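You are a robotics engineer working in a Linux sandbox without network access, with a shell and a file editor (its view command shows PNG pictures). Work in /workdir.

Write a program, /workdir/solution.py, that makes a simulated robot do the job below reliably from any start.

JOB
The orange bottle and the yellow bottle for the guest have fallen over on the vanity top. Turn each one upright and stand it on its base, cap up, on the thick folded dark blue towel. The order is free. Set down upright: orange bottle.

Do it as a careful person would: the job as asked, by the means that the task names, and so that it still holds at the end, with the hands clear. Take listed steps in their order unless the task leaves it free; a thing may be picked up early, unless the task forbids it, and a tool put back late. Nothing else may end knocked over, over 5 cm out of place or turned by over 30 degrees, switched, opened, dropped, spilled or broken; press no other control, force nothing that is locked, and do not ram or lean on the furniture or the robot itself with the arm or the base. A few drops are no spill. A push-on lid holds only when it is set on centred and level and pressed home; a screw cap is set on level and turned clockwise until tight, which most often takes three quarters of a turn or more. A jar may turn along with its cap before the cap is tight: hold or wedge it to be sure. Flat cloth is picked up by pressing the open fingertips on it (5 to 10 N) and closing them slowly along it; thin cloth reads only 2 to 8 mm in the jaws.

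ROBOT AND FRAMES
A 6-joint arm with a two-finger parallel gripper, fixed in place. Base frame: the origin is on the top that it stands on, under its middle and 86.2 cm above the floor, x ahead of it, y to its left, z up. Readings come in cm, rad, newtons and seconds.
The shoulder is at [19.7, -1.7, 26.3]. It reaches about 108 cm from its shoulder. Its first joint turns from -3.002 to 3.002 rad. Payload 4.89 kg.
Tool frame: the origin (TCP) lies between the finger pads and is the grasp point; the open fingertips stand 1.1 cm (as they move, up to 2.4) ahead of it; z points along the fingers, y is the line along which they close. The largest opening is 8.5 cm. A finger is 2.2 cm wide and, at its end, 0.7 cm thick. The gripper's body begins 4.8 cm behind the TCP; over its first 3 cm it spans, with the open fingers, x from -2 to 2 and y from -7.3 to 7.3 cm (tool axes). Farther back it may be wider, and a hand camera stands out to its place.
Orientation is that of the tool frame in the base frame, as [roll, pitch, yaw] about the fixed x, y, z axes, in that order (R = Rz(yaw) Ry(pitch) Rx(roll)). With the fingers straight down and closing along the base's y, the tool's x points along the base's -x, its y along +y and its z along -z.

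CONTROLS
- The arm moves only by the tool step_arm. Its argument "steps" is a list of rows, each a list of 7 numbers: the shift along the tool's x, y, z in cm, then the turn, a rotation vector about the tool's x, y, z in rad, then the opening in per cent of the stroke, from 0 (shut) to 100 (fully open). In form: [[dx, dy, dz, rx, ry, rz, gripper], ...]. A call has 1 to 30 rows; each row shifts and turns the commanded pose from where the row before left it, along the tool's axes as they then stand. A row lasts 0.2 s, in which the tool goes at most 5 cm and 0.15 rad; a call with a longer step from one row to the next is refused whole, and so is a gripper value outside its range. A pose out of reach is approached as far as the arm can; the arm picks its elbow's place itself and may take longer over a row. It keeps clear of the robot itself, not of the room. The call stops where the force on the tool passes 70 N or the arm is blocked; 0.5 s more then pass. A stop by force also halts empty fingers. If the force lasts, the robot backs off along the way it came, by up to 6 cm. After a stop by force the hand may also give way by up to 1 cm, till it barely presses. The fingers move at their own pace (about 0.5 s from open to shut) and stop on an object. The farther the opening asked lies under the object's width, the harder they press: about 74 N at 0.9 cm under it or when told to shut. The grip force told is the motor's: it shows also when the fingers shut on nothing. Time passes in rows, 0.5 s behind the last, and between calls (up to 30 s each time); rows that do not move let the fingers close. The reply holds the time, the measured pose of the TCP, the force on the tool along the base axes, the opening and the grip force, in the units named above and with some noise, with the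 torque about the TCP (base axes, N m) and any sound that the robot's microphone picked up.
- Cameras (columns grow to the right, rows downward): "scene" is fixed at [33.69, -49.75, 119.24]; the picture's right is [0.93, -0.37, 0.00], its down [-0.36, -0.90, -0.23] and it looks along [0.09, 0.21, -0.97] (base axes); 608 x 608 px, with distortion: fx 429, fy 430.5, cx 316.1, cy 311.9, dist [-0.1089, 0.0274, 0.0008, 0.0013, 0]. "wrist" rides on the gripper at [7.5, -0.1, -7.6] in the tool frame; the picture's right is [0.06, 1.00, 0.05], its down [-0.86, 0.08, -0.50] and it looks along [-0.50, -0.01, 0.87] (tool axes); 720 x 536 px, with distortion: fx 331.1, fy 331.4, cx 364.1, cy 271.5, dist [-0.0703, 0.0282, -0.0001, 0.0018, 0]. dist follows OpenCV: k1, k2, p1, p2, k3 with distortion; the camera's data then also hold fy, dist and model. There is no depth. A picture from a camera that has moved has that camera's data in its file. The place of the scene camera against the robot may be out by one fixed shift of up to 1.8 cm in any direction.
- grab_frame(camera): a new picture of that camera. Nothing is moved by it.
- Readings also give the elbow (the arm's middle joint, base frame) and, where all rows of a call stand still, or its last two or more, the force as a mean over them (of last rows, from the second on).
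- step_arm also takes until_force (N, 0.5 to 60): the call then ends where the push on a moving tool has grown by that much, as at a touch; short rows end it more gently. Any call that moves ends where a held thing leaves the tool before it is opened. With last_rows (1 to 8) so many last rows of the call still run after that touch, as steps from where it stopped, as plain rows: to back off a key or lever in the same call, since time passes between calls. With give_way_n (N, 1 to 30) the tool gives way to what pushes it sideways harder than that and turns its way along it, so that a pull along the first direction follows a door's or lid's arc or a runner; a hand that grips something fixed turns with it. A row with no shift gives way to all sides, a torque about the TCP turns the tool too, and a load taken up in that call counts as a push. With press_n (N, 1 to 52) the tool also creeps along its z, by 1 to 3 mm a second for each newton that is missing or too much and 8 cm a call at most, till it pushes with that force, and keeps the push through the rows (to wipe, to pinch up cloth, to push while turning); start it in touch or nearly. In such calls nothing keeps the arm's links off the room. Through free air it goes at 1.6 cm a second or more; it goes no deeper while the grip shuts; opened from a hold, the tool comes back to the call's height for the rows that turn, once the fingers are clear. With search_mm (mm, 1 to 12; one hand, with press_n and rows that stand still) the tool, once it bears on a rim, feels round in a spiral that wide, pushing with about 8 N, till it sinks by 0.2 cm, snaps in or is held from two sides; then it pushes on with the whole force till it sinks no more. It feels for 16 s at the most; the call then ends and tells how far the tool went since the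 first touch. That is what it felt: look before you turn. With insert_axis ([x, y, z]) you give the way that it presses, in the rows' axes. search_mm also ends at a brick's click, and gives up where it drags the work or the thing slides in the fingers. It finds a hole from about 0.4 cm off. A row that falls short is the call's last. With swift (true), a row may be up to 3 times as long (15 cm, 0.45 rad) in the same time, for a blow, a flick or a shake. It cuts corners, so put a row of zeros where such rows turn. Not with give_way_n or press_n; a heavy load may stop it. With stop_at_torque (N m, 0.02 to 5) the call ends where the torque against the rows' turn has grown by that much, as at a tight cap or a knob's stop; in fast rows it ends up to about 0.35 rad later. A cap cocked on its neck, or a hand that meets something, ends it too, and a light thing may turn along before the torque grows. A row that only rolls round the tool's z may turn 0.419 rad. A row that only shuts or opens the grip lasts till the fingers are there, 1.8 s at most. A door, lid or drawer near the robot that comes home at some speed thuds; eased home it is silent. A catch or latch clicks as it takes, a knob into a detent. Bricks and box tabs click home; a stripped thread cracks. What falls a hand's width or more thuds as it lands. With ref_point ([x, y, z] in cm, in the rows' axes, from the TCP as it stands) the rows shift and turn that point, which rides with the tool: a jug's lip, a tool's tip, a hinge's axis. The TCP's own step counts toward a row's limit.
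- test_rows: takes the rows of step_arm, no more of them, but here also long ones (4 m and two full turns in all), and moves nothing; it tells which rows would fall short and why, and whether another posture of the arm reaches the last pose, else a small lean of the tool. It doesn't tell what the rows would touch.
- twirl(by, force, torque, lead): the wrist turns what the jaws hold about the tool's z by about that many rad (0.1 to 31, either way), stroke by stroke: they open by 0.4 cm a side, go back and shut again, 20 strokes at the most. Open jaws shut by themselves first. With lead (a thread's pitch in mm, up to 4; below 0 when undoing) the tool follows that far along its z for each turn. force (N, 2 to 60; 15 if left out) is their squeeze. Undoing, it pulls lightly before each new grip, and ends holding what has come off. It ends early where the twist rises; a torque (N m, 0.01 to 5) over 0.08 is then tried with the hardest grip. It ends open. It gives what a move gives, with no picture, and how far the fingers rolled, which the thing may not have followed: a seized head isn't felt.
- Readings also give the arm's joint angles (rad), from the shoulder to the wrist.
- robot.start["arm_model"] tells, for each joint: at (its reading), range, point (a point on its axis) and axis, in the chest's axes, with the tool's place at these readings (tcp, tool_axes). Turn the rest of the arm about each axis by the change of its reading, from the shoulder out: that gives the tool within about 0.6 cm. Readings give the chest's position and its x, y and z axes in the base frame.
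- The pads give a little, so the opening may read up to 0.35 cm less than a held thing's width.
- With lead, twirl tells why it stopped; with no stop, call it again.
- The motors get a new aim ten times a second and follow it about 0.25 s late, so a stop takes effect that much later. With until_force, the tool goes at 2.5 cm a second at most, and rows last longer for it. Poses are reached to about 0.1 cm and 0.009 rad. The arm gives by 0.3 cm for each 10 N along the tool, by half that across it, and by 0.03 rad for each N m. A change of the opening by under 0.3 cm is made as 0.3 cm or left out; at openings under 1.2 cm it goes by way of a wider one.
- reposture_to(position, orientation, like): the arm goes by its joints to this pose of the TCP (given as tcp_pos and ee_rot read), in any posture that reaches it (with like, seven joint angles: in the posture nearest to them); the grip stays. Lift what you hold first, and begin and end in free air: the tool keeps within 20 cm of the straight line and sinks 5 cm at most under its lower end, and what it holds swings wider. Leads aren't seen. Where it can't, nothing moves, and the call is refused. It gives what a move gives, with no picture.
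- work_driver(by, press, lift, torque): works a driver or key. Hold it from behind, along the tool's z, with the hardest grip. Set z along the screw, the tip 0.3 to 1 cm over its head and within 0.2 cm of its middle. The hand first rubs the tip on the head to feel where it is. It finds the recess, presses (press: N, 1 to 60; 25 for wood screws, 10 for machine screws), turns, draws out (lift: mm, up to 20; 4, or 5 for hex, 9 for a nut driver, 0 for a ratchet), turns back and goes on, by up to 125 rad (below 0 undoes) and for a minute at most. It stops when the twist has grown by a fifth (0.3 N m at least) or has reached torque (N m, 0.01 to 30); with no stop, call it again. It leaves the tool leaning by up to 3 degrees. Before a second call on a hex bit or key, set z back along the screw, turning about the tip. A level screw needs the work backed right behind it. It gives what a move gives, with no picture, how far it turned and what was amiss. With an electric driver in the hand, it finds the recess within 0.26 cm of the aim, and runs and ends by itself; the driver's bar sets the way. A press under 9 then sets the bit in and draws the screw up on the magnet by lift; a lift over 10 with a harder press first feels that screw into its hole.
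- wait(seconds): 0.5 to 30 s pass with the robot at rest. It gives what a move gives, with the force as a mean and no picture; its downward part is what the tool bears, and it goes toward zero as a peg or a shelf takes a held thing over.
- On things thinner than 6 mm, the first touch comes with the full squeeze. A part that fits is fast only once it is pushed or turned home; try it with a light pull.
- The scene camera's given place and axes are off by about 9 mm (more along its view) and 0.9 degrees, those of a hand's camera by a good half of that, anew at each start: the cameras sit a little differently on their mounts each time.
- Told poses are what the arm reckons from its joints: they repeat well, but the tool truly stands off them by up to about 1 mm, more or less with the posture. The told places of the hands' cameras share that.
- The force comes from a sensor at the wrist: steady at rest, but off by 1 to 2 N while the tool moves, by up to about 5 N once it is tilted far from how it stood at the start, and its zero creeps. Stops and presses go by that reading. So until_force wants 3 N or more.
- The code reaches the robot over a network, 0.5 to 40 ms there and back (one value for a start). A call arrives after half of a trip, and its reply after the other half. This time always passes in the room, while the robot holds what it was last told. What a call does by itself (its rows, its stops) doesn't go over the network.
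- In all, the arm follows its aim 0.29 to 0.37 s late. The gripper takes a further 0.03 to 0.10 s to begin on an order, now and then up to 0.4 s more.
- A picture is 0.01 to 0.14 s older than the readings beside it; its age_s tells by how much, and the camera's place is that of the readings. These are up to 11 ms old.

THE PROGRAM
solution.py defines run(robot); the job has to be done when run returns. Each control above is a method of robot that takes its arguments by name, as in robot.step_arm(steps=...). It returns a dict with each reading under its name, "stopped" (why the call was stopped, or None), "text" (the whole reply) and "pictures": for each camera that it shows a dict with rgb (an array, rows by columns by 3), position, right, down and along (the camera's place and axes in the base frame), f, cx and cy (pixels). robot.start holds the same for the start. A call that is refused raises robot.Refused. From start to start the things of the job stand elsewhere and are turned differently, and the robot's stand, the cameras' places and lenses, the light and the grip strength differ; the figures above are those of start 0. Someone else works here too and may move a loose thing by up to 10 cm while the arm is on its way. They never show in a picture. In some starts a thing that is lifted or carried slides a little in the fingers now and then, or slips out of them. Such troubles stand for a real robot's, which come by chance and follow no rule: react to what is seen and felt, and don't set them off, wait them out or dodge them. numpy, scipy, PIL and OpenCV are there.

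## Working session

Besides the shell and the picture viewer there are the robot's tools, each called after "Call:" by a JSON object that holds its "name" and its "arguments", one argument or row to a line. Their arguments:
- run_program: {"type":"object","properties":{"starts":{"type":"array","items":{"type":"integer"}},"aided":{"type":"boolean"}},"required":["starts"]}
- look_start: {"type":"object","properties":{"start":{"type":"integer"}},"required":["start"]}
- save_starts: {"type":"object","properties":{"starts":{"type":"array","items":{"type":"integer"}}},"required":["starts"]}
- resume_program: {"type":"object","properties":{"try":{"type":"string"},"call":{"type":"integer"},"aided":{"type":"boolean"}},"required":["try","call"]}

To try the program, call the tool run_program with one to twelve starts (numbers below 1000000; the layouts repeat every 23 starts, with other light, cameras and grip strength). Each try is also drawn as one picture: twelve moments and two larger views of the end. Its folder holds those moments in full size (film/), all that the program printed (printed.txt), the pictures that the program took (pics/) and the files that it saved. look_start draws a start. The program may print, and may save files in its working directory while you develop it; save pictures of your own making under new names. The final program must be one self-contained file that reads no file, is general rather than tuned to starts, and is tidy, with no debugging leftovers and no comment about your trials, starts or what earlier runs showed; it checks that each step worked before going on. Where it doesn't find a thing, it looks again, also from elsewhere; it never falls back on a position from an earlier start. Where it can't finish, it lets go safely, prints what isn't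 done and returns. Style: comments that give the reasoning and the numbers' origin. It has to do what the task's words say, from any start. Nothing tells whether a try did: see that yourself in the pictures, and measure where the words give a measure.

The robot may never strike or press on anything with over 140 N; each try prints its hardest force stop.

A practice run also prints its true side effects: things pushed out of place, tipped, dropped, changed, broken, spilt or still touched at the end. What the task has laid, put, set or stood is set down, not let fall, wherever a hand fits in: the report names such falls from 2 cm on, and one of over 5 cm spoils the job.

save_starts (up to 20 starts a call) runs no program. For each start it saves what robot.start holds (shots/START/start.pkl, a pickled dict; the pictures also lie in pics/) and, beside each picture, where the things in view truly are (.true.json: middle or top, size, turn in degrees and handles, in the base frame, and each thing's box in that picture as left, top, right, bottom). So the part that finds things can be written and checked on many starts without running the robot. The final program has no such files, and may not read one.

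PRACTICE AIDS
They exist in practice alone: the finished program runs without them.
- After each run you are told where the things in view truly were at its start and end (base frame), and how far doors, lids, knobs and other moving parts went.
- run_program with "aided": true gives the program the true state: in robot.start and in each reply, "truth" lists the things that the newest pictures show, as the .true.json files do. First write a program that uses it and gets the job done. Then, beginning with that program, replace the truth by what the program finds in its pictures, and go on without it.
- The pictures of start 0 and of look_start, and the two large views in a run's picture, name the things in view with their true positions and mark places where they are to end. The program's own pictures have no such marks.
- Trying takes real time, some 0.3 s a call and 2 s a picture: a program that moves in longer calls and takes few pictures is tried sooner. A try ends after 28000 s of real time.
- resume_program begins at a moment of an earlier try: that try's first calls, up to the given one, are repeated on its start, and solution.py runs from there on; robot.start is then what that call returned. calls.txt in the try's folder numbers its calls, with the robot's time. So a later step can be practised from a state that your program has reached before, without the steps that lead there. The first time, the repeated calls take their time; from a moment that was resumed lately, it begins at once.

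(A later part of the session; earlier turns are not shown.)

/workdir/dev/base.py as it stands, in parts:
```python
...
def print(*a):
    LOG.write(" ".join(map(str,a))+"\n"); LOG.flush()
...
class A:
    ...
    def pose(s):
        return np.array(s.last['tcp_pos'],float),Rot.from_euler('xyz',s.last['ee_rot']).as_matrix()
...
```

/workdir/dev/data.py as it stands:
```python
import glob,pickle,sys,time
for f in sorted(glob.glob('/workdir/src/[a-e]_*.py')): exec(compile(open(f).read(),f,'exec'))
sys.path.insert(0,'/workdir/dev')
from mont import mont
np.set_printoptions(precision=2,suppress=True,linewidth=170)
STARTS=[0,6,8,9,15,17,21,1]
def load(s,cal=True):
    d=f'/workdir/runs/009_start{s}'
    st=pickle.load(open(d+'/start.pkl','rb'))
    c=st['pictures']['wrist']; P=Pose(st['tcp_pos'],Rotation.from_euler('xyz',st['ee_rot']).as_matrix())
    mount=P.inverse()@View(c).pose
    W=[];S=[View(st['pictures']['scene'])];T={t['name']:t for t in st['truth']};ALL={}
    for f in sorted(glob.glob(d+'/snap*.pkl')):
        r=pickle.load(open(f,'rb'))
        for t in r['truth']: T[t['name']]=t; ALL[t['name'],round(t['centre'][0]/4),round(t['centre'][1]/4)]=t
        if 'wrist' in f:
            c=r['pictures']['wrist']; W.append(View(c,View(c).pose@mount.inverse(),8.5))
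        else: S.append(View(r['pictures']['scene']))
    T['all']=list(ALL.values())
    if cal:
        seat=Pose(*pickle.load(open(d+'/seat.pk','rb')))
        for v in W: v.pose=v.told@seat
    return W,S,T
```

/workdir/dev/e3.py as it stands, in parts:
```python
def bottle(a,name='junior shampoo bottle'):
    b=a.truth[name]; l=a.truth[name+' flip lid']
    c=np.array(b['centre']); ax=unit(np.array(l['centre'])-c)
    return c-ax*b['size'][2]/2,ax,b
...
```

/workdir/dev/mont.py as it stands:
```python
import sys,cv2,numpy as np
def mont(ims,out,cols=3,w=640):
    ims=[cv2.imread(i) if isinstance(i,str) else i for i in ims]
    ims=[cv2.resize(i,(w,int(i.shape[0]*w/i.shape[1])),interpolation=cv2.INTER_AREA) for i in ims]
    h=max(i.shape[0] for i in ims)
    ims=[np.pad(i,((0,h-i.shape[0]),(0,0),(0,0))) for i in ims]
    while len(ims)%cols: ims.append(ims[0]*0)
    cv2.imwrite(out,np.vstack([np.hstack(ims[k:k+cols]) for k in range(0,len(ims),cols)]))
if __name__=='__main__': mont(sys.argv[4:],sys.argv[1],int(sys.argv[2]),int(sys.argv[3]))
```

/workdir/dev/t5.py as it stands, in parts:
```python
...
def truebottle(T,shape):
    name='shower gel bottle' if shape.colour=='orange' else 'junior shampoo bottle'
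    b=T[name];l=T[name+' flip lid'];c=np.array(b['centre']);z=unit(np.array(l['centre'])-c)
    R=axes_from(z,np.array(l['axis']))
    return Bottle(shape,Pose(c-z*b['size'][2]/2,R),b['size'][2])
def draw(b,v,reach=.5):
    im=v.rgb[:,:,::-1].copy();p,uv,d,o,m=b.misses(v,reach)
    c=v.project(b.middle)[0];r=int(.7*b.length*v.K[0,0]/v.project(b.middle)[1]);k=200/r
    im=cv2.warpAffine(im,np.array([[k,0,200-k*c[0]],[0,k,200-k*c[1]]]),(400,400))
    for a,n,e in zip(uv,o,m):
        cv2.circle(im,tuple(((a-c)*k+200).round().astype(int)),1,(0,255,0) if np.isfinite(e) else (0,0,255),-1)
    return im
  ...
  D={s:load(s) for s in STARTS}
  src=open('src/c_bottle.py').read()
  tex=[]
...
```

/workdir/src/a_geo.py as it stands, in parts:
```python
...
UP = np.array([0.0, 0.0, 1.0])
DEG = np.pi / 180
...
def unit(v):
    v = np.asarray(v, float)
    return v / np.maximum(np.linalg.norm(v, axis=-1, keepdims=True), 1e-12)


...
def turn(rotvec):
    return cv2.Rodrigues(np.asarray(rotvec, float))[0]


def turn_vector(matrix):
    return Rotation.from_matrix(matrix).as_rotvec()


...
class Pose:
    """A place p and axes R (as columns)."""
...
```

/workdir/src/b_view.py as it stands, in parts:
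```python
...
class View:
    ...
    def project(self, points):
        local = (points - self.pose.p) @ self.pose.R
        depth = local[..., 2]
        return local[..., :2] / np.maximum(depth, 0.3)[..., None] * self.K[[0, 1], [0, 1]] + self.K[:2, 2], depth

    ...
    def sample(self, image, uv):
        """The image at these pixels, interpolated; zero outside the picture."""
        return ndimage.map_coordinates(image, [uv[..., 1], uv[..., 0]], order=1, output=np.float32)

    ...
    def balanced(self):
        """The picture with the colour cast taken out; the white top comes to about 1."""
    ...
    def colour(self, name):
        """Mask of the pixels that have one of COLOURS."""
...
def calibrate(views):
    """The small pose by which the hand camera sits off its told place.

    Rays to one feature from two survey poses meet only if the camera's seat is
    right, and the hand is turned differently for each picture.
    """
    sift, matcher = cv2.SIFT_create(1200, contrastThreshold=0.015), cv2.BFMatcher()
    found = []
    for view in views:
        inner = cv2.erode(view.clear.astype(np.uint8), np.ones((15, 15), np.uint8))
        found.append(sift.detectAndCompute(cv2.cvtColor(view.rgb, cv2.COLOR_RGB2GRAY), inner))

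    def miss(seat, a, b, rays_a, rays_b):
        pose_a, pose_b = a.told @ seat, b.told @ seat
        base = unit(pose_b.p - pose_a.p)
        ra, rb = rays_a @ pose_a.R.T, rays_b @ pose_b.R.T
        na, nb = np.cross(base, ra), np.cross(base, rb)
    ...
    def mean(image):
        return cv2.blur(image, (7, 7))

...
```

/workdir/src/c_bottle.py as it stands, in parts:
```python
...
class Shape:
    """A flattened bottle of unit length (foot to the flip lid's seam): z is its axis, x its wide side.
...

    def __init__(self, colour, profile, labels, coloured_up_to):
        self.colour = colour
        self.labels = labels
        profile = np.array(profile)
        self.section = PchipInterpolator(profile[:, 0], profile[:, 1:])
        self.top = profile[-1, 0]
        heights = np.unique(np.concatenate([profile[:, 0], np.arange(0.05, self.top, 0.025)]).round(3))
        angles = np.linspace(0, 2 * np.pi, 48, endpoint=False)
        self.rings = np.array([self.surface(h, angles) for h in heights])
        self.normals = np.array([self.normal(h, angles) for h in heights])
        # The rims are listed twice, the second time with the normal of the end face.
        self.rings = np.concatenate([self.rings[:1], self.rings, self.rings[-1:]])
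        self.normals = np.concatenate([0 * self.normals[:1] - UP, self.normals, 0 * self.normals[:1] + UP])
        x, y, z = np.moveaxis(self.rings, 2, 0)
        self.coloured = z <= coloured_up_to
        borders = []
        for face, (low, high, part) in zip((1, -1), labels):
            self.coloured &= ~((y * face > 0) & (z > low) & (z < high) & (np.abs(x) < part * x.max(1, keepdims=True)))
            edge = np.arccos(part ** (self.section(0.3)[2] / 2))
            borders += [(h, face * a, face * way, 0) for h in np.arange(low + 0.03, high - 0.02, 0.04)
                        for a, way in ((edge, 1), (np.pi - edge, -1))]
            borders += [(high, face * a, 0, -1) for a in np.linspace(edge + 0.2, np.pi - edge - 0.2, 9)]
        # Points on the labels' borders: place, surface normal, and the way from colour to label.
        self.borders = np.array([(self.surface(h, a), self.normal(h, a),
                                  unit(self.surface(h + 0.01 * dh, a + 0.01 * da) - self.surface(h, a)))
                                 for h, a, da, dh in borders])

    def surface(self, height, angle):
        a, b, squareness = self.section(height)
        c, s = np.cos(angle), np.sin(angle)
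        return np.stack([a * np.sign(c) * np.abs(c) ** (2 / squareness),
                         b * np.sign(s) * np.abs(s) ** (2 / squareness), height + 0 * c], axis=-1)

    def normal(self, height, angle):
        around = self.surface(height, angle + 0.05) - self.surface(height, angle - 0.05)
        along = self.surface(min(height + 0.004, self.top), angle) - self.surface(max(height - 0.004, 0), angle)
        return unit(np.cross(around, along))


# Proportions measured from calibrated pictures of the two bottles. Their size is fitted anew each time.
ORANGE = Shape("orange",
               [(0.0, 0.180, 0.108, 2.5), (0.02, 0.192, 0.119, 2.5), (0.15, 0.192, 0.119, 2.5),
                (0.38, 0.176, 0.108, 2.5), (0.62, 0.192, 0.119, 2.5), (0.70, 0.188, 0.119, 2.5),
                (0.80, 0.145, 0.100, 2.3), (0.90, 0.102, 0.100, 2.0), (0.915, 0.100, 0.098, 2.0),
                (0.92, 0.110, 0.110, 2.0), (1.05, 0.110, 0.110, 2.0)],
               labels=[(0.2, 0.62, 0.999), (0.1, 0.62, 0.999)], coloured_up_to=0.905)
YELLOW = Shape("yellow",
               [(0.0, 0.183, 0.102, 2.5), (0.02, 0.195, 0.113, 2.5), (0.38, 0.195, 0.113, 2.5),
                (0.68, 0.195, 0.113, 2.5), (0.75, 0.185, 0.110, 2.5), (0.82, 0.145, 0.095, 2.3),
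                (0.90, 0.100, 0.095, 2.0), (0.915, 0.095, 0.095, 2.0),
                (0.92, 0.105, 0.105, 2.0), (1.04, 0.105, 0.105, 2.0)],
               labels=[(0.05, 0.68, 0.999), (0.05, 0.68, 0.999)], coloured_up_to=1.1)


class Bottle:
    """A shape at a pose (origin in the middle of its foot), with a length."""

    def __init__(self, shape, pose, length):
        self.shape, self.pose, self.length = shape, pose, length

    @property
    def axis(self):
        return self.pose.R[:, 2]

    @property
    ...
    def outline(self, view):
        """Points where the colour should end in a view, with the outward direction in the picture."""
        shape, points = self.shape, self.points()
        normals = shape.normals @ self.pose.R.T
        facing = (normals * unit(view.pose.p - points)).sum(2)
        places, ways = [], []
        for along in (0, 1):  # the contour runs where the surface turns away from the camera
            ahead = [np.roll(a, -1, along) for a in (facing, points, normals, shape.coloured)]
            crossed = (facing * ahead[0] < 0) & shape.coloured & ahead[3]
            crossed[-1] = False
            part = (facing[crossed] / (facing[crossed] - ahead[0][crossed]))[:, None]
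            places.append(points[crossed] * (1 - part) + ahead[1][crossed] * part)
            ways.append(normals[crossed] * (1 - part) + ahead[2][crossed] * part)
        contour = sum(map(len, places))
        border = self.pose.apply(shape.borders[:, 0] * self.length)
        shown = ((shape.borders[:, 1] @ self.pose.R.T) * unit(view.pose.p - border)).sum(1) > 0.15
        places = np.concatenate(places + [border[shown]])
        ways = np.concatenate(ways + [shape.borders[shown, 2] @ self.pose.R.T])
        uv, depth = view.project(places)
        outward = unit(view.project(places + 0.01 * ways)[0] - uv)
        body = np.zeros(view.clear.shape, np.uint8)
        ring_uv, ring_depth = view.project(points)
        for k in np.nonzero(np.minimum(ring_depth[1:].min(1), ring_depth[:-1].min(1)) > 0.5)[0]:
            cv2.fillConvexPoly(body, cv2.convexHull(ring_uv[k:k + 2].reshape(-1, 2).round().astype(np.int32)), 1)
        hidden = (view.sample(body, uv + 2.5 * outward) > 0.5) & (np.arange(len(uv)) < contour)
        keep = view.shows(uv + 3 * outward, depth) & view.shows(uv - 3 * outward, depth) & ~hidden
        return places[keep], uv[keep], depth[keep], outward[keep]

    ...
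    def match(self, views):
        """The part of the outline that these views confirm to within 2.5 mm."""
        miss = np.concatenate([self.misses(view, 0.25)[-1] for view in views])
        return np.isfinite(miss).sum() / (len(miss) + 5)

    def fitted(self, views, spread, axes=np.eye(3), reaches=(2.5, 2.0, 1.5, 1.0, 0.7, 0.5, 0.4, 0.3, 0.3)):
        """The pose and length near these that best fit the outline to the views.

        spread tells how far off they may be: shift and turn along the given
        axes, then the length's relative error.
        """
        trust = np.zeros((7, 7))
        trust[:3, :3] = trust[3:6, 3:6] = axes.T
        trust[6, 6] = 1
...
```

```bash
cd /workdir && python - <<'E'
import re
s=open('src/c_bottle.py').read()
i=s.index('ORANGE = Shape'); j=s.index('class Bottle')
s=s[:i]+'''ORANGE = Shape("orange",
               [(0.0, 0.180, 0.107, 2.55), (0.02, 0.188, 0.112, 2.55), (0.15, 0.192, 0.115, 2.55),
                (0.38, 0.177, 0.109, 2.55), (0.62, 0.193, 0.116, 2.55), (0.70, 0.185, 0.109, 2.55),
                (0.80, 0.140, 0.094, 2.35), (0.90, 0.096, 0.096, 2.0), (0.915, 0.099, 0.097, 2.0),
                (0.92, 0.110, 0.110, 2.0), (1.05, 0.110, 0.110, 2.0)],
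               labels=[(0.27, 0.60, 0.93), (0.11, 0.535, 0.91)], coloured_up_to=0.905)
YELLOW = Shape("yellow",
               [(0.0, 0.184, 0.102, 2.5), (0.02, 0.190, 0.109, 2.5), (0.38, 0.195, 0.112, 2.5),
                (0.68, 0.192, 0.110, 2.5), (0.75, 0.181, 0.101, 2.5), (0.82, 0.135, 0.090, 2.3),
                (0.90, 0.090, 0.092, 2.0), (0.915, 0.098, 0.098, 2.0),
                (0.92, 0.099, 0.099, 2.0), (1.044, 0.099, 0.099, 2.0)],
               labels=[(0.09, 0.63, 0.91), (0.11, 0.575, 0.85)], coloured_up_to=1.1)


'''+s[j:]
open('src/c_bottle.py','w').write(s)
E
time python dev/t5.py; python dev/mont.py tmp/b.png 3 600 shots/{0,6,8,15,17,21}/pics/*scene.png
```

```text
0 [-0.07  0.13  0.11] [ 0.56 -0.75 -3.23] 0.988 0.91
6 [-0.19  0.05  0.12] [ 1.1   0.42 -1.55] 0.989 0.64
8 [-0.18 -0.12  0.11] [0.03 0.13 0.35] 0.985 0.76
9 [-0.23  0.06  0.17] [ 0.47 -0.47 -2.92] 0.993 0.89
15 [0.13 0.06 0.2 ] [-1.31  0.   -0.24] 0.979 0.62
17 [-0.04 -0.11  0.2 ] [-0.17 -0.01 -0.83] 0.967 0.84
21 [-0.26 -0.05  0.2 ] [ 0.34 -0.03 -0.91] 0.995 0.65
1 [-0.24 -0.1   0.24] [ 0.34 -0.23  0.26] 0.986 0.91
orange 0.5386963939240279 [(0.0, 0.174, 0.103, 2.746), (0.02, 0.183, 0.103, 2.746), (0.15, 0.186, 0.11, 2.746), (0.38, 0.171, 0.115, 2.746), (0.62, 0.188, 0.108, 2.746), (0.7, 0.176, 0.099, 2.746), (0.8, 0.13, 0.088, 2.475), (0.9, 0.088, 0.093, 2.0), (0.915, 0.099, 0.095, 2.0), (0.92, 0.11, 0.11, 2.0), (1.05, 0.11, 0.11, 2.0)]
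0 [ 0.04 -0.07  0.07] [ 0.7  -0.26 -0.39] 0.995 0.85
6 [-0.06 -0.    0.1 ] [ 0.28 -0.03 -1.02] 0.997 0.85
8 [-0.07 -0.2   0.08] [-0.08  0.55 -0.57] 0.994 0.84
9 [-0.11 -0.11  0.22] [-0.13 -0.14 -0.58] 0.996 0.85
17 [-0.01 -0.08  0.14] [-0.27 -0.13 -1.07] 0.991 0.84
21 [-0.03 -0.02  0.06] [ 0.37  0.09 -0.99] 0.998 0.84
1 [-0.04 -0.02  0.05] [ 0.41 -0.33 -0.39] 1.002 0.84
yellow 0.4849811430220619 [(0.0, 0.184, 0.1, 2.503), (0.02, 0.19, 0.101, 2.503), (0.38, 0.189, 0.097, 2.503), (0.68, 0.19, 0.107, 2.503), (0.75, 0.18, 0.099, 2.503), (0.82, 0.133, 0.089, 2.302), (0.9, 0.089, 0.092, 2.0), (0.915, 0.098, 0.098, 2.0), (0.92, 0.099, 0.098, 2.0), (1.043, 0.099, 0.099, 2.0)]
real	0m16.278s
user	0m16.372s
sys	0m1.437s
```

View /workdir/tmp/b.png

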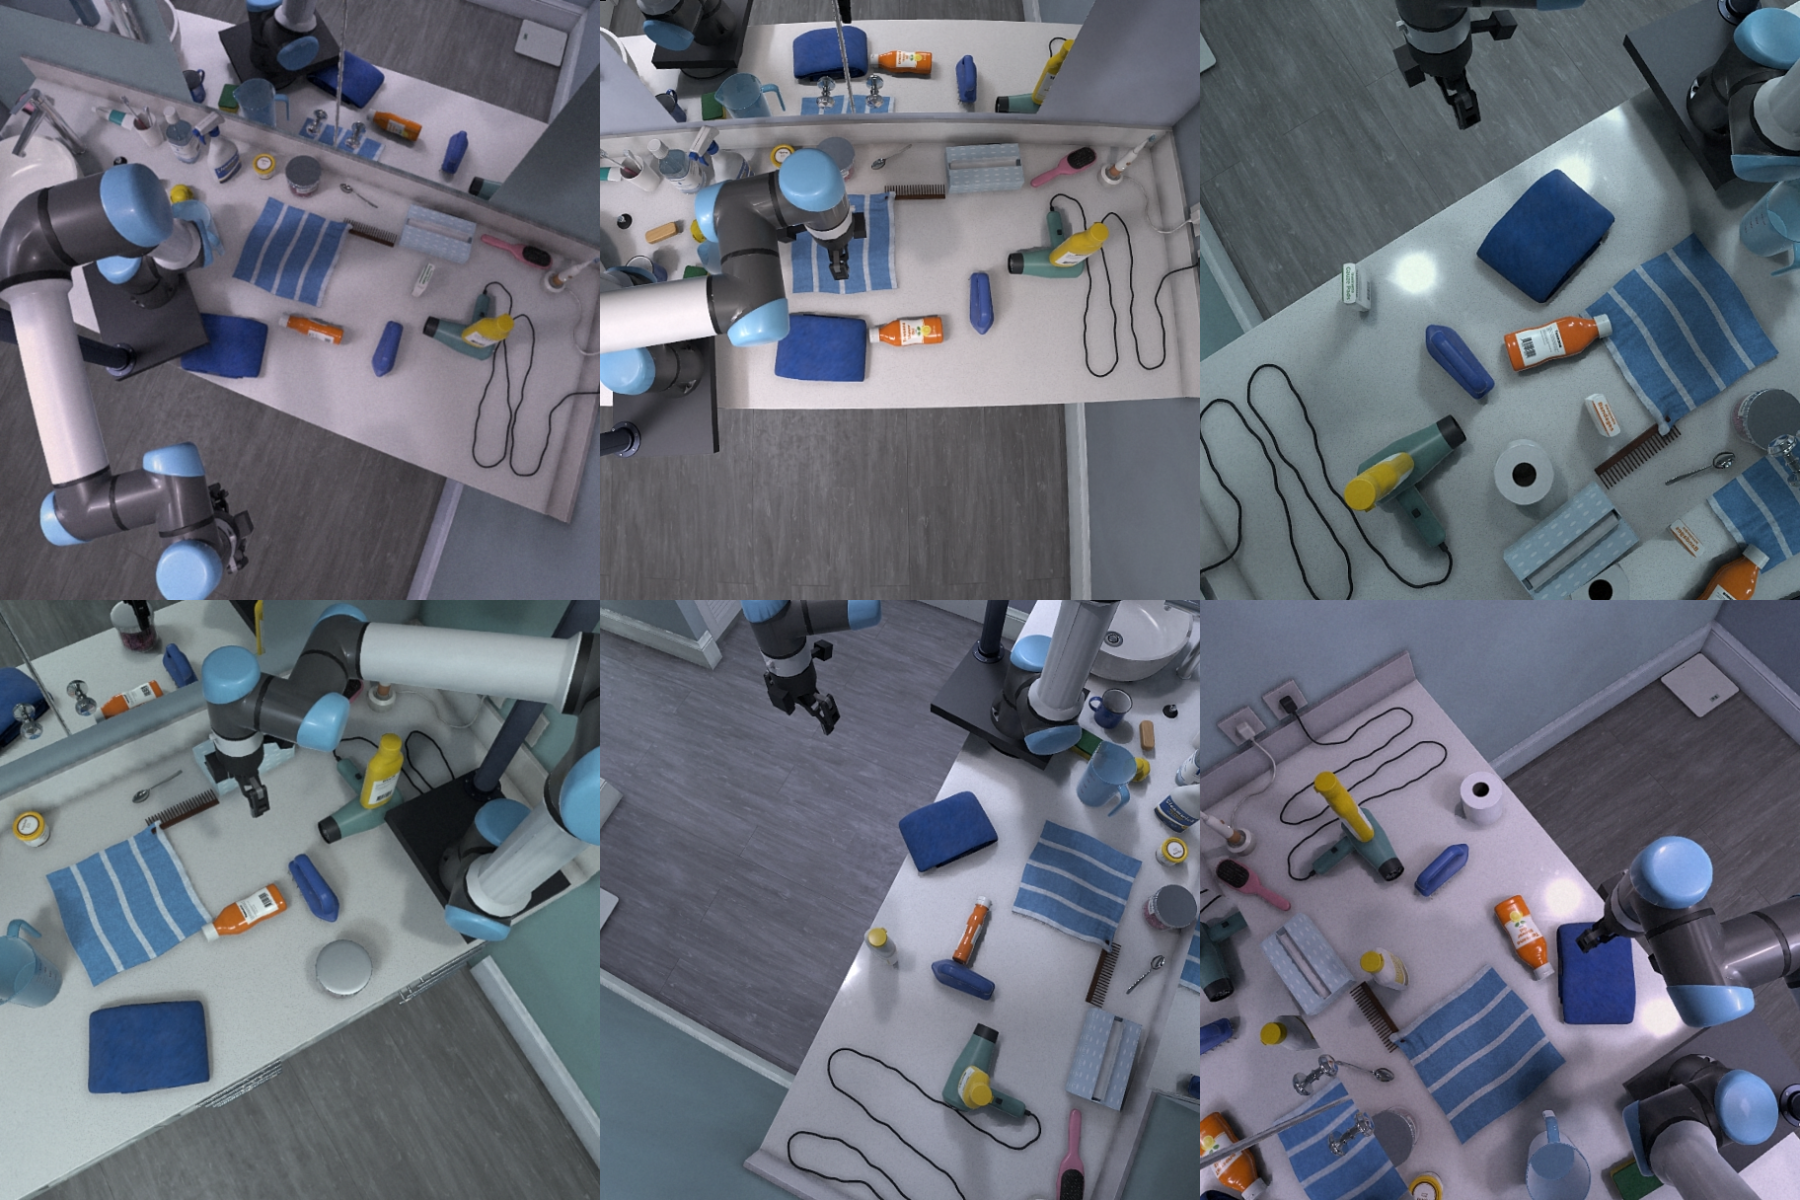

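View /workdir/start0/pics/000_scene.png

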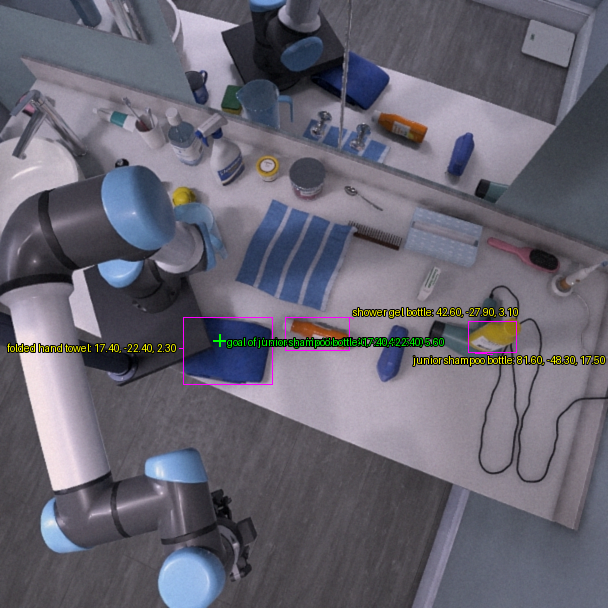

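```bash
cd /workdir && cat > dev/t6.py <<'E'
__name__='x'
exec(open('dev/t5.py').read())
ims=[]
for s in (6,15,21,17):
    W,S,T=load(s); t=truebottle(T,ORANGE); V=W[-5:]
    f=t.fitted(V,[1,1,1,.1,.1,.1,.1],reaches=(.6,.4,.3,.3))
    for v in (V[0],V[2]):
        ims.append(draw(f,v,.25))
        r=v.rgb; v.rgb=np.dstack([v.colour('orange')*200]*3); ims.append(draw(f,v,.25)); v.rgb=r
mont(ims,'tmp/a.png',4,400)
E
python dev/t6.py
```

```text
(no output)
```

View /workdir/tmp/a.png

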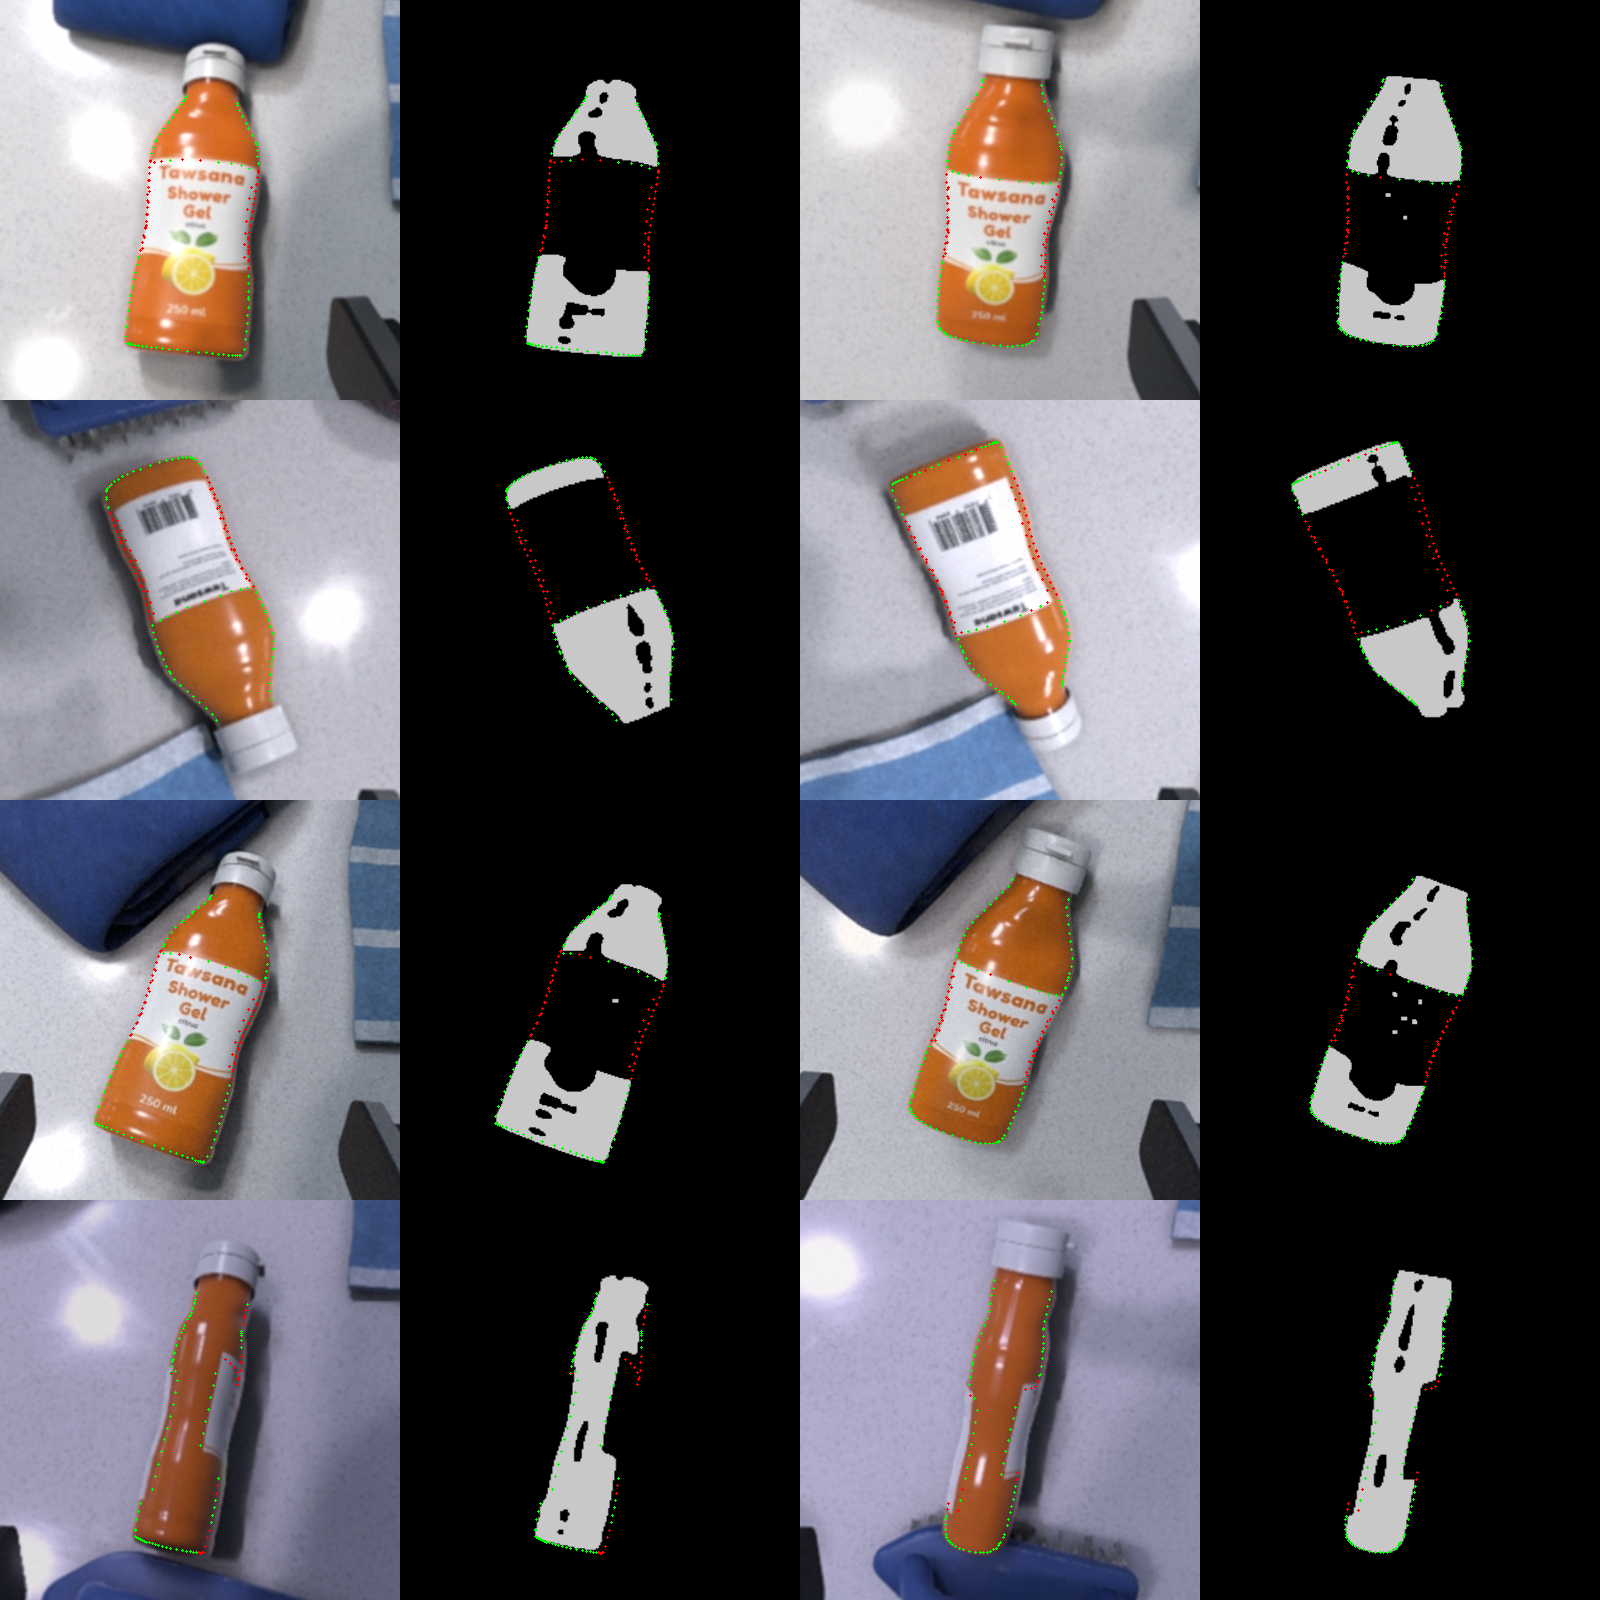

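```bash
cd /workdir && python - <<'E'
s=open('src/c_bottle.py').read()
s=s.replace('''    def __init__(self, colour, profile, labels, coloured_up_to):
        self.colour = colour
        self.labels = labels
''','''    def __init__(self, colour, usual_length, profile, labels, coloured_up_to):
        self.colour, self.usual_length = colour, usual_length
''')
s=s.replace('''        # Points on the labels' borders: place, surface normal, and the way from colour to label.
''','''        if coloured_up_to < self.top:
            borders += [(coloured_up_to, a, 0, 0.1) for a in angles[::2]]
        # Points where label or cap begin: place, surface normal, and the way out of the colour.
''')
s=s.replace('''                                 for h, a, da, dh in borders])
''','''                                 for h, a, da, dh in borders])
        # A coarse skin for the search: places, normals as long as the area they stand for, and colour.
        heights = np.arange(0.04, self.top, 0.08)
        corners = np.array([self.surface(h, angles[::4]) for h in np.append(heights - 0.04, self.top)])
        corners = np.concatenate([corners[:1] * UP, corners, corners[-1:] * UP])
        beside = np.roll(corners, -1, 1)
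        places = (corners[:-1] + corners[1:] + beside[:-1] + beside[1:]).reshape(-1, 3) / 4
        areas = np.cross(beside[1:] - corners[:-1], corners[1:] - beside[:-1]).reshape(-1, 3) / 2
        painted = self.coloured.ravel()[cKDTree(self.rings.reshape(-1, 3)).query(places)[1]]
        self.skin = places[painted], areas[painted]
''')
s=s.replace('ORANGE = Shape("orange",','ORANGE = Shape("orange", 18.0,').replace('YELLOW = Shape("yellow",','YELLOW = Shape("yellow", 20.0,')
s=s.replace('coloured_up_to=0.905','coloured_up_to=0.912')
s=s.replace('''unit(view.pose.p - border)).sum(1) > 0.15''','''unit(view.pose.p - border)).sum(1) > 0''')
s=s.replace('''        keep = view.shows(uv + 3 * outward, depth) & view.shows(uv - 3 * outward, depth) & ~hidden
''','''        # A strip of colour under 5 pixels wide, as beside a label, is lost in the blur.
        apart = uv[None] - uv[:, None]
        inward, sideways = -(apart * outward[:, None]).sum(2), (apart * outward[:, None, ::-1]) @ [1, -1]
        spacing = 0.03 * self.length * view.K[0, 0] / np.maximum(depth, 1)[:, None]
        thin = ((outward @ outward.T < -0.5) & (np.abs(inward) < 5) & (np.abs(sideways) < spacing)).any(1)
        keep = view.shows(uv + 3 * outward, depth) & view.shows(uv - 3 * outward, depth) & ~hidden & ~thin
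''')
s+='''

def overlaps(shape, middles, axes, lengths, views):
    """For many guessed bottles: how much of their colour the views confirm, less what they deny (cm2 a view)."""
    places, areas = shape.skin
    points = middles[:, None] + (places - 0.5 * UP) @ axes.transpose(0, 2, 1) * lengths[:, None, None]
    areas = areas @ axes.transpose(0, 2, 1) * lengths[:, None, None] ** 2
    total = np.zeros(len(middles))
    for view in views:
        uv, _ = view.project(points)
        vote = view.sample((2 * view.colour(shape.colour).astype(np.int8) - 1) * view.clear, uv)
        total += (vote * np.maximum((areas * unit(view.pose.p - points)).sum(2), 0)).sum(1)
    return total / len(views)


def colour_clumps(colour, views, grid):
    """The largest clumps of grid points that have this colour in most of the views showing them."""
    shown, coloured = np.zeros(grid.shape[:3]), np.zeros(grid.shape[:3])
    for view in views:
        uv, depth = view.project(grid)
        shows = view.shows(uv, depth)
        shown += shows
        coloured += shows * view.sample(cv2.dilate(view.colour(colour), np.ones((5, 5), np.uint8)), uv)
    clumps, count = ndimage.label((coloured > 1.5) & (coloured > 0.7 * shown), np.ones((3, 3, 3)))
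    weights = ndimage.sum(coloured ** 2, clumps, np.arange(1, count + 1))
    return [grid[clumps == k + 1] for k in np.argsort(-weights)[:5]]


def nearest_views(views, place, count):
    seeing = [view for view in views if view.shows(*view.project(place[None]))[0]]
    return sorted(seeing, key=lambda view: np.linalg.norm(view.pose.p - place))[:count]


def guess_bottle(shape, clump, views):
    """A rough pose for a bottle at a clump of colour: many random poses, the best of which are varied ever less."""
    random, count = np.random.default_rng(0), 4000
    tilts = random.choice([0, np.pi / 2, np.pi / 2], count) + random.normal(0, 0.25, count)  # standing or lying
    angles = np.column_stack([random.uniform(0, 2 * np.pi, count), tilts, random.uniform(0, 2 * np.pi, count)])
    axes = Rotation.from_euler("ZYZ", angles).as_matrix()
    lengths = shape.usual_length * random.uniform(0.87, 1.13, count)
    middles = random.choice(clump, count) + axes[:, :, 2] * (random.uniform(-0.4, 0.5, count) * lengths)[:, None]
    for spread in (1.2, 1.0, 0.8, 0.6, 0.4, 0.3):
        best = np.repeat(np.argsort(-overlaps(shape, middles, axes, lengths, views))[:40], 20)
        noise = random.normal(0, spread, (len(best), 7))
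        noise[::20] = 0
        middles = middles[best] + noise[:, :3] * [0.7, 0.7, 1.2]
        axes = axes[best] @ Rotation.from_rotvec(noise[:, 3:6] * [0.12, 0.12, 0.4]).as_matrix()
        lengths = np.clip(lengths[best] + 0.6 * noise[:, 6], 0.8 * shape.usual_length, 1.2 * shape.usual_length)
    k = overlaps(shape, middles, axes, lengths, views).argmax()
    return middles[k], axes[k], lengths[k]


def find_bottle(shape, views, grid):
    """The bottle of this shape that the views show among the grid's points, or None."""
    found = []
    for clump in colour_clumps(shape.colour, views, grid):
        near = nearest_views(views, clump.mean(0), 4)
        if len(near) < 2:
            continue
        middle, axes, length = guess_bottle(shape, clump, near)
        # A bottle looks much the same end for end or rolled over, so each of these is fitted too.
        fits = []
        for flip, roll in itertools.product((0, np.pi), np.arange(4) * np.pi / 2):
            R = axes @ turn([flip, 0, 0]) @ turn([0, 0, roll])
            fits.append(Bottle(shape, Pose(middle - 0.5 * length * R[:, 2], R), length)
                        .fitted(near, LOOSE, reaches=(2.0, 1.5, 1.0, 0.6, 0.4)))
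        best = max(fits, key=lambda bottle: bottle.overlap(near)).fitted(near, LOOSE, reaches=FINE)
        if 0.75 < best.length / shape.usual_length < 1.3 and best.match(near) > GOOD_MATCH:
            return best
    return None
'''
s=s.replace("    found = []\n    for clump","    for clump")
s=s.replace('''    def fitted(self''','''    def overlap(self, views):
        return overlaps(self.shape, self.middle[None], self.pose.R[None], np.array([self.length]), views)[0]

    def fitted(self''')
s=s.replace('''

class Bottle:''','''
LOOSE = [3, 3, 3, 0.4, 0.4, 0.4, 0.1]  # how far off a rough guess may be; see Bottle.fitted
FINE = (0.7, 0.5, 0.4, 0.3, 0.3)  # how far from the outline a good guess looks for edges, round by round
GOOD_MATCH = 0.6  # the bottles reach 0.75 and more, other things of their colour stay under 0.5


class Bottle:''')
open('src/c_bottle.py','w').write(s)
E
cat > dev/t7.py <<'E'
__name__='x'
exec(open('dev/t5.py').read())
for s in STARTS:
    W,S,T=load(s)
    grid=np.stack(np.meshgrid(np.arange(0,120,1.5),np.arange(-70,50,1.5),np.arange(1,32,1.5),indexing='ij'),-1)
    for sh in (ORANGE,YELLOW):
        t=truebottle(T,sh);t0=time.time()
        V=W[:9]
        cl=colour_clumps(sh.colour,V,grid);t1=time.time()
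        f=find_bottle(sh,V,grid)
        print(s,sh.colour,[(len(c),tuple(c.mean(0).round().astype(int).tolist())) for c in cl],'%.1f %.1f'%(t1-t0,time.time()-t1))
        if f is None: print('   NONE',t.middle);continue
        print('   ',f.middle-t.middle,turn_vector(t.pose.R.T@f.pose.R)/DEG,'%.3f %.2f'%(f.length/t.length,f.match(nearest_views(V,f.middle,4))))
E
python dev/t7.py
```

```text
0 orange [(160, (43, -28, 6))] 0.2 0.8
    [-0.01  0.04  0.69] [ 1.02  2.31 -5.72] 0.955 0.79
0 yellow [(555, (90, -50, 14)), (15, (47, 23, 5)), (3, (43, 12, 13)), (1, (106, -50, 1))] 0.1 0.5
    [-0.11  0.04  0.28] [0.93 0.19 1.61] 0.983 0.80
6 orange [(74, (61, 5, 4)), (56, (72, 5, 4))] 0.2 0.8
    [-0.05  0.04  0.21] [  -0.57    4.18 -168.6 ] 0.963 0.74
6 yellow [(422, (110, 20, 17)), (47, (15, 20, 7)), (3, (70, 5, 2))] 0.1 0.6
    [-0.11  0.06  0.23] [0.5  0.69 1.76] 0.984 0.82
8 orange [(117, (51, 23, 5)), (38, (62, 21, 4))] 0.2 0.8
    [-0.14 -0.17  0.32] [-4.75  1.21  1.73] 0.970 0.91
8 yellow [(493, (93, 33, 14)), (7, (108, 46, 3)), (1, (93, 36, 24))] 0.1 1.0
    [-0.12 -0.23  0.11] [  -0.37    0.25 -175.79] 0.998 0.75
9 orange [(177, (66, 10, 6))] 0.2 0.8
    [-0.15  0.    0.3 ] [-0.1  -2.74 -2.42] 0.972 0.83
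9 yellow [(536, (107, 23, 16)), (114, (95, 41, 17)), (1, (88, 28, 30))] 0.1 0.6
    [-0.31 -0.11  0.45] [-0.02  0.56  1.12] 0.982 0.79
15 orange [(97, (57, -17, 5)), (26, (45, -17, 4))] 0.2 0.8
    [0.01 0.   0.15] [-3.62  0.75 15.16] 0.967 0.73
15 yellow [(453, (11, -28, 18)), (128, (89, -58, 6)), (35, (115, -34, 9))] 0.1 1.0
    [-0.04  0.03  0.26] [ 0.35 -0.23  2.02] 0.983 0.77
17 orange [(121, (62, 17, 5))] 0.2 0.8
    [-0.07 -0.21  0.06] [-1.2  -1.59  2.57] 0.972 0.75
17 yellow [(308, (94, 36, 15)), (50, (77, -1, 14)), (14, (4, 16, 6))] 0.1 0.6
    [-0.11 -0.13  0.36] [  -0.75   -0.78 -177.29] 0.974 0.79
21 orange [(82, (63, 12, 4)), (101, (51, 13, 5)), (171, (94, 23, 12))] 0.2 1.5
    [-0.17 -0.06  0.1 ] [ 2.79 -0.07  4.86] 0.980 0.89
21 yellow [(789, (106, 38, 17)), (10, (111, 48, 7)), (2, (2, 16, 5)), (1, (110, 47, 12)), (1, (16, 14, 20))] 0.1 0.6
    [-0.07  0.04  0.04] [0.55 0.61 1.48] 0.986 0.74
1 orange [(184, (64, 17, 6))] 0.2 0.8
    [-0.16 -0.18  0.26] [-0.4  -4.38  3.31] 0.980 0.74
1 yellow [(498, (103, 33, 15)), (34, (113, 44, 12)), (23, (9, 20, 5)), (7, (16, 18, 14)), (2, (104, 35, 2))] 0.1 0.6
    [-0.17 -0.02  0.17] [0.54 0.08 1.22] 0.994 0.78
```

```bash
cd /workdir && cat > dev/t8.py <<'E'
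__name__='x'
exec(open('dev/t5.py').read())
GOOD_MATCH=-1
cc=colour_clumps
for s in STARTS:
    W,S,T=load(s)
    grid=np.stack(np.meshgrid(np.arange(0,120,1.5),np.arange(-70,50,1.5),np.arange(1,32,1.5),indexing='ij'),-1)
    for sh in (ORANGE,YELLOW):
        V=W[:9]
        for c in cc(sh.colour,V,grid)[1:]:
            colour_clumps=lambda *a:[c]
            f=find_bottle(sh,V,grid)
            if f is not None:
                n=nearest_views(V,f.middle,4)
                print(s,sh.colour,len(c),f.middle,'%.2f %.1f'%(f.match(n),f.overlap(n)), np.linalg.norm(f.middle-truebottle(T,sh).middle).round(1))
E
python dev/t8.py
cat > dev/t9.py <<'E'
exec(open('dev/data.py').read())
ims=[]
for s in (0,6,8,15,17,21):
    W,S,T=load(s)
    c=np.array(T['folded hand towel']['centre'])
    v=nearest_views(W[:9],c,1)[0]
    hsv=cv2.cvtColor(v.balanced(),cv2.COLOR_RGB2HSV)
    for n in T:
        if n!='all' and any(k in n for k in('towel','cloth','scrubbing')):
            p=np.array(T[n]['centre'])+np.random.uniform(-1,1,(500,3))*[4,4,0]*(.4 if 'scrub' in n else 1)
            for w in (v,S[0]):
                hsv=cv2.cvtColor(w.balanced(),cv2.COLOR_RGB2HSV);uv,d=w.project(p)
                print(s,n[:12],*[np.percentile(w.sample(hsv[...,k],uv),[5,50,95]) for k in range(3)],end=' | ')
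            print()
E
python dev/t9.py
```

```text
0 folded hand  [216.77 218.1  223.05] [0.21 0.69 0.74] [0.33 0.57 0.71] | 0 folded hand  [221.28 222.87 224.67] [0.56 0.65 0.7 ] [0.28 0.52 0.63] | 
0 scrubbing br [0. 0. 0.] [0. 0. 0.] [0. 0. 0.] | 0 scrubbing br [225.27 226.34 227.19] [0.48 0.51 0.54] [0.63 0.7  0.74] | 
0 face cloth [196.39 212.   229.88] [0.05 0.08 0.13] [0.2  0.22 0.66] | 0 face cloth [214.11 216.06 219.3 ] [0.14 0.46 0.48] [0.53 0.56 0.69] | 
6 folded hand  [220.18 221.   221.92] [0.63 0.67 0.7 ] [0.69 0.72 0.75] | 6 folded hand  [220.74 221.5  222.3 ] [0.6  0.63 0.66] [0.76 0.8  0.83] | 
6 face cloth [177.13 213.4  216.77] [0.02 0.41 0.49] [0.24 0.65 0.78] | 6 face cloth [190.16 214.29 239.  ] [0.01 0.34 0.46] [0.19 0.66 0.84] | 
6 scrubbing br [0. 0. 0.] [0. 0. 0.] [0. 0. 0.] | 6 scrubbing br [224.64 225.18 226.98] [0.43 0.5  0.54] [0.61 0.76 0.89] | 
8 folded hand  [215.64 216.61 217.6 ] [0.62 0.65 0.68] [0.56 0.59 0.62] | 8 folded hand  [213.42 214.55 215.7 ] [0.66 0.71 0.75] [0.54 0.58 0.63] | 
8 scrubbing br [223.5  225.06 226.96] [0.51 0.57 0.62] [0.46 0.54 0.67] | 8 scrubbing br [221.97 224.25 226.32] [0.46 0.52 0.6 ] [0.58 0.7  0.78] | 
8 face cloth [205.54 213.32 234.82] [0.04 0.15 0.52] [0.2  0.49 0.64] | 8 face cloth [208.99 210.46 213.88] [0.13 0.5  0.53] [0.54 0.58 0.7 ] | 
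15 folded hand  [217.56 218.51 219.6 ] [0.57 0.61 0.64] [0.59 0.62 0.65] | 15 folded hand  [216.18 216.99 218.17] [0.59 0.64 0.67] [0.6  0.63 0.67] | 
15 scrubbing br [0. 0. 0.] [0. 0. 0.] [0. 0. 0.] | 15 scrubbing br [ 26.55 221.53 254.78] [0.01 0.23 0.61] [0.47 0.61 0.67] | 
15 face cloth [210.71 212.08 213.15] [0.11 0.44 0.47] [0.73 0.81 0.97] | 15 face cloth [208.46 209.68 210.66] [0.1  0.47 0.48] [0.83 0.86 1.03] | 
17 folded hand  [218.02 218.78 219.74] [0.59 0.63 0.66] [0.62 0.65 0.68] | 17 folded hand  [217.79 218.93 219.87] [0.59 0.63 0.66] [0.66 0.68 0.71] | 
17 scrubbing br [0. 0. 0.] [0. 0. 0.] [0. 0. 0.] | 17 scrubbing br [219.3  222.16 283.06] [0.01 0.47 0.54] [0.44 0.48 0.68] | 
17 face cloth [207.42 211.32 220.38] [0.08 0.13 0.48] [0.22 0.43 0.63] | 17 face cloth [210.61 212.04 214.51] [0.11 0.42 0.45] [0.62 0.71 0.88] | 
21 folded hand  [222.36 223.56 224.91] [0.57 0.61 0.64] [0.59 0.62 0.66] | 21 folded hand  [222.95 224.   224.99] [0.59 0.64 0.67] [0.7  0.74 0.78] | 
21 scrubbing br [0. 0. 0.] [0. 0. 0.] [0. 0. 0.] | 21 scrubbing br [223.66 224.35 225.9 ] [0.44 0.52 0.58] [0.62 0.77 0.9 ] | 
21 face cloth [ 23.16 212.45 340.02] [0.04 0.09 0.13] [0.12 0.21 0.59] | 21 face cloth [204.77 209.8  211.31] [0.08 0.46 0.48] [0.71 0.78 0.95] | Traceback (most recent call last):
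  File "/workdir/dev/t8.py", line 15, in <module>
    print(s,sh.colour,len(c),f.middle,'%.2f %.1f'%(f.match(n),f.overlap(n)), np.linalg.norm(f.middle-truebottle(T,sh).middle).round(1))
                                                   ~~~~~~~^^^
  File "/workdir/src/c_bottle.py", line 160, in match
    miss = np.concatenate([self.misses(view, 0.25)[-1] for view in views])
ValueError: need at least one array to concatenate
```

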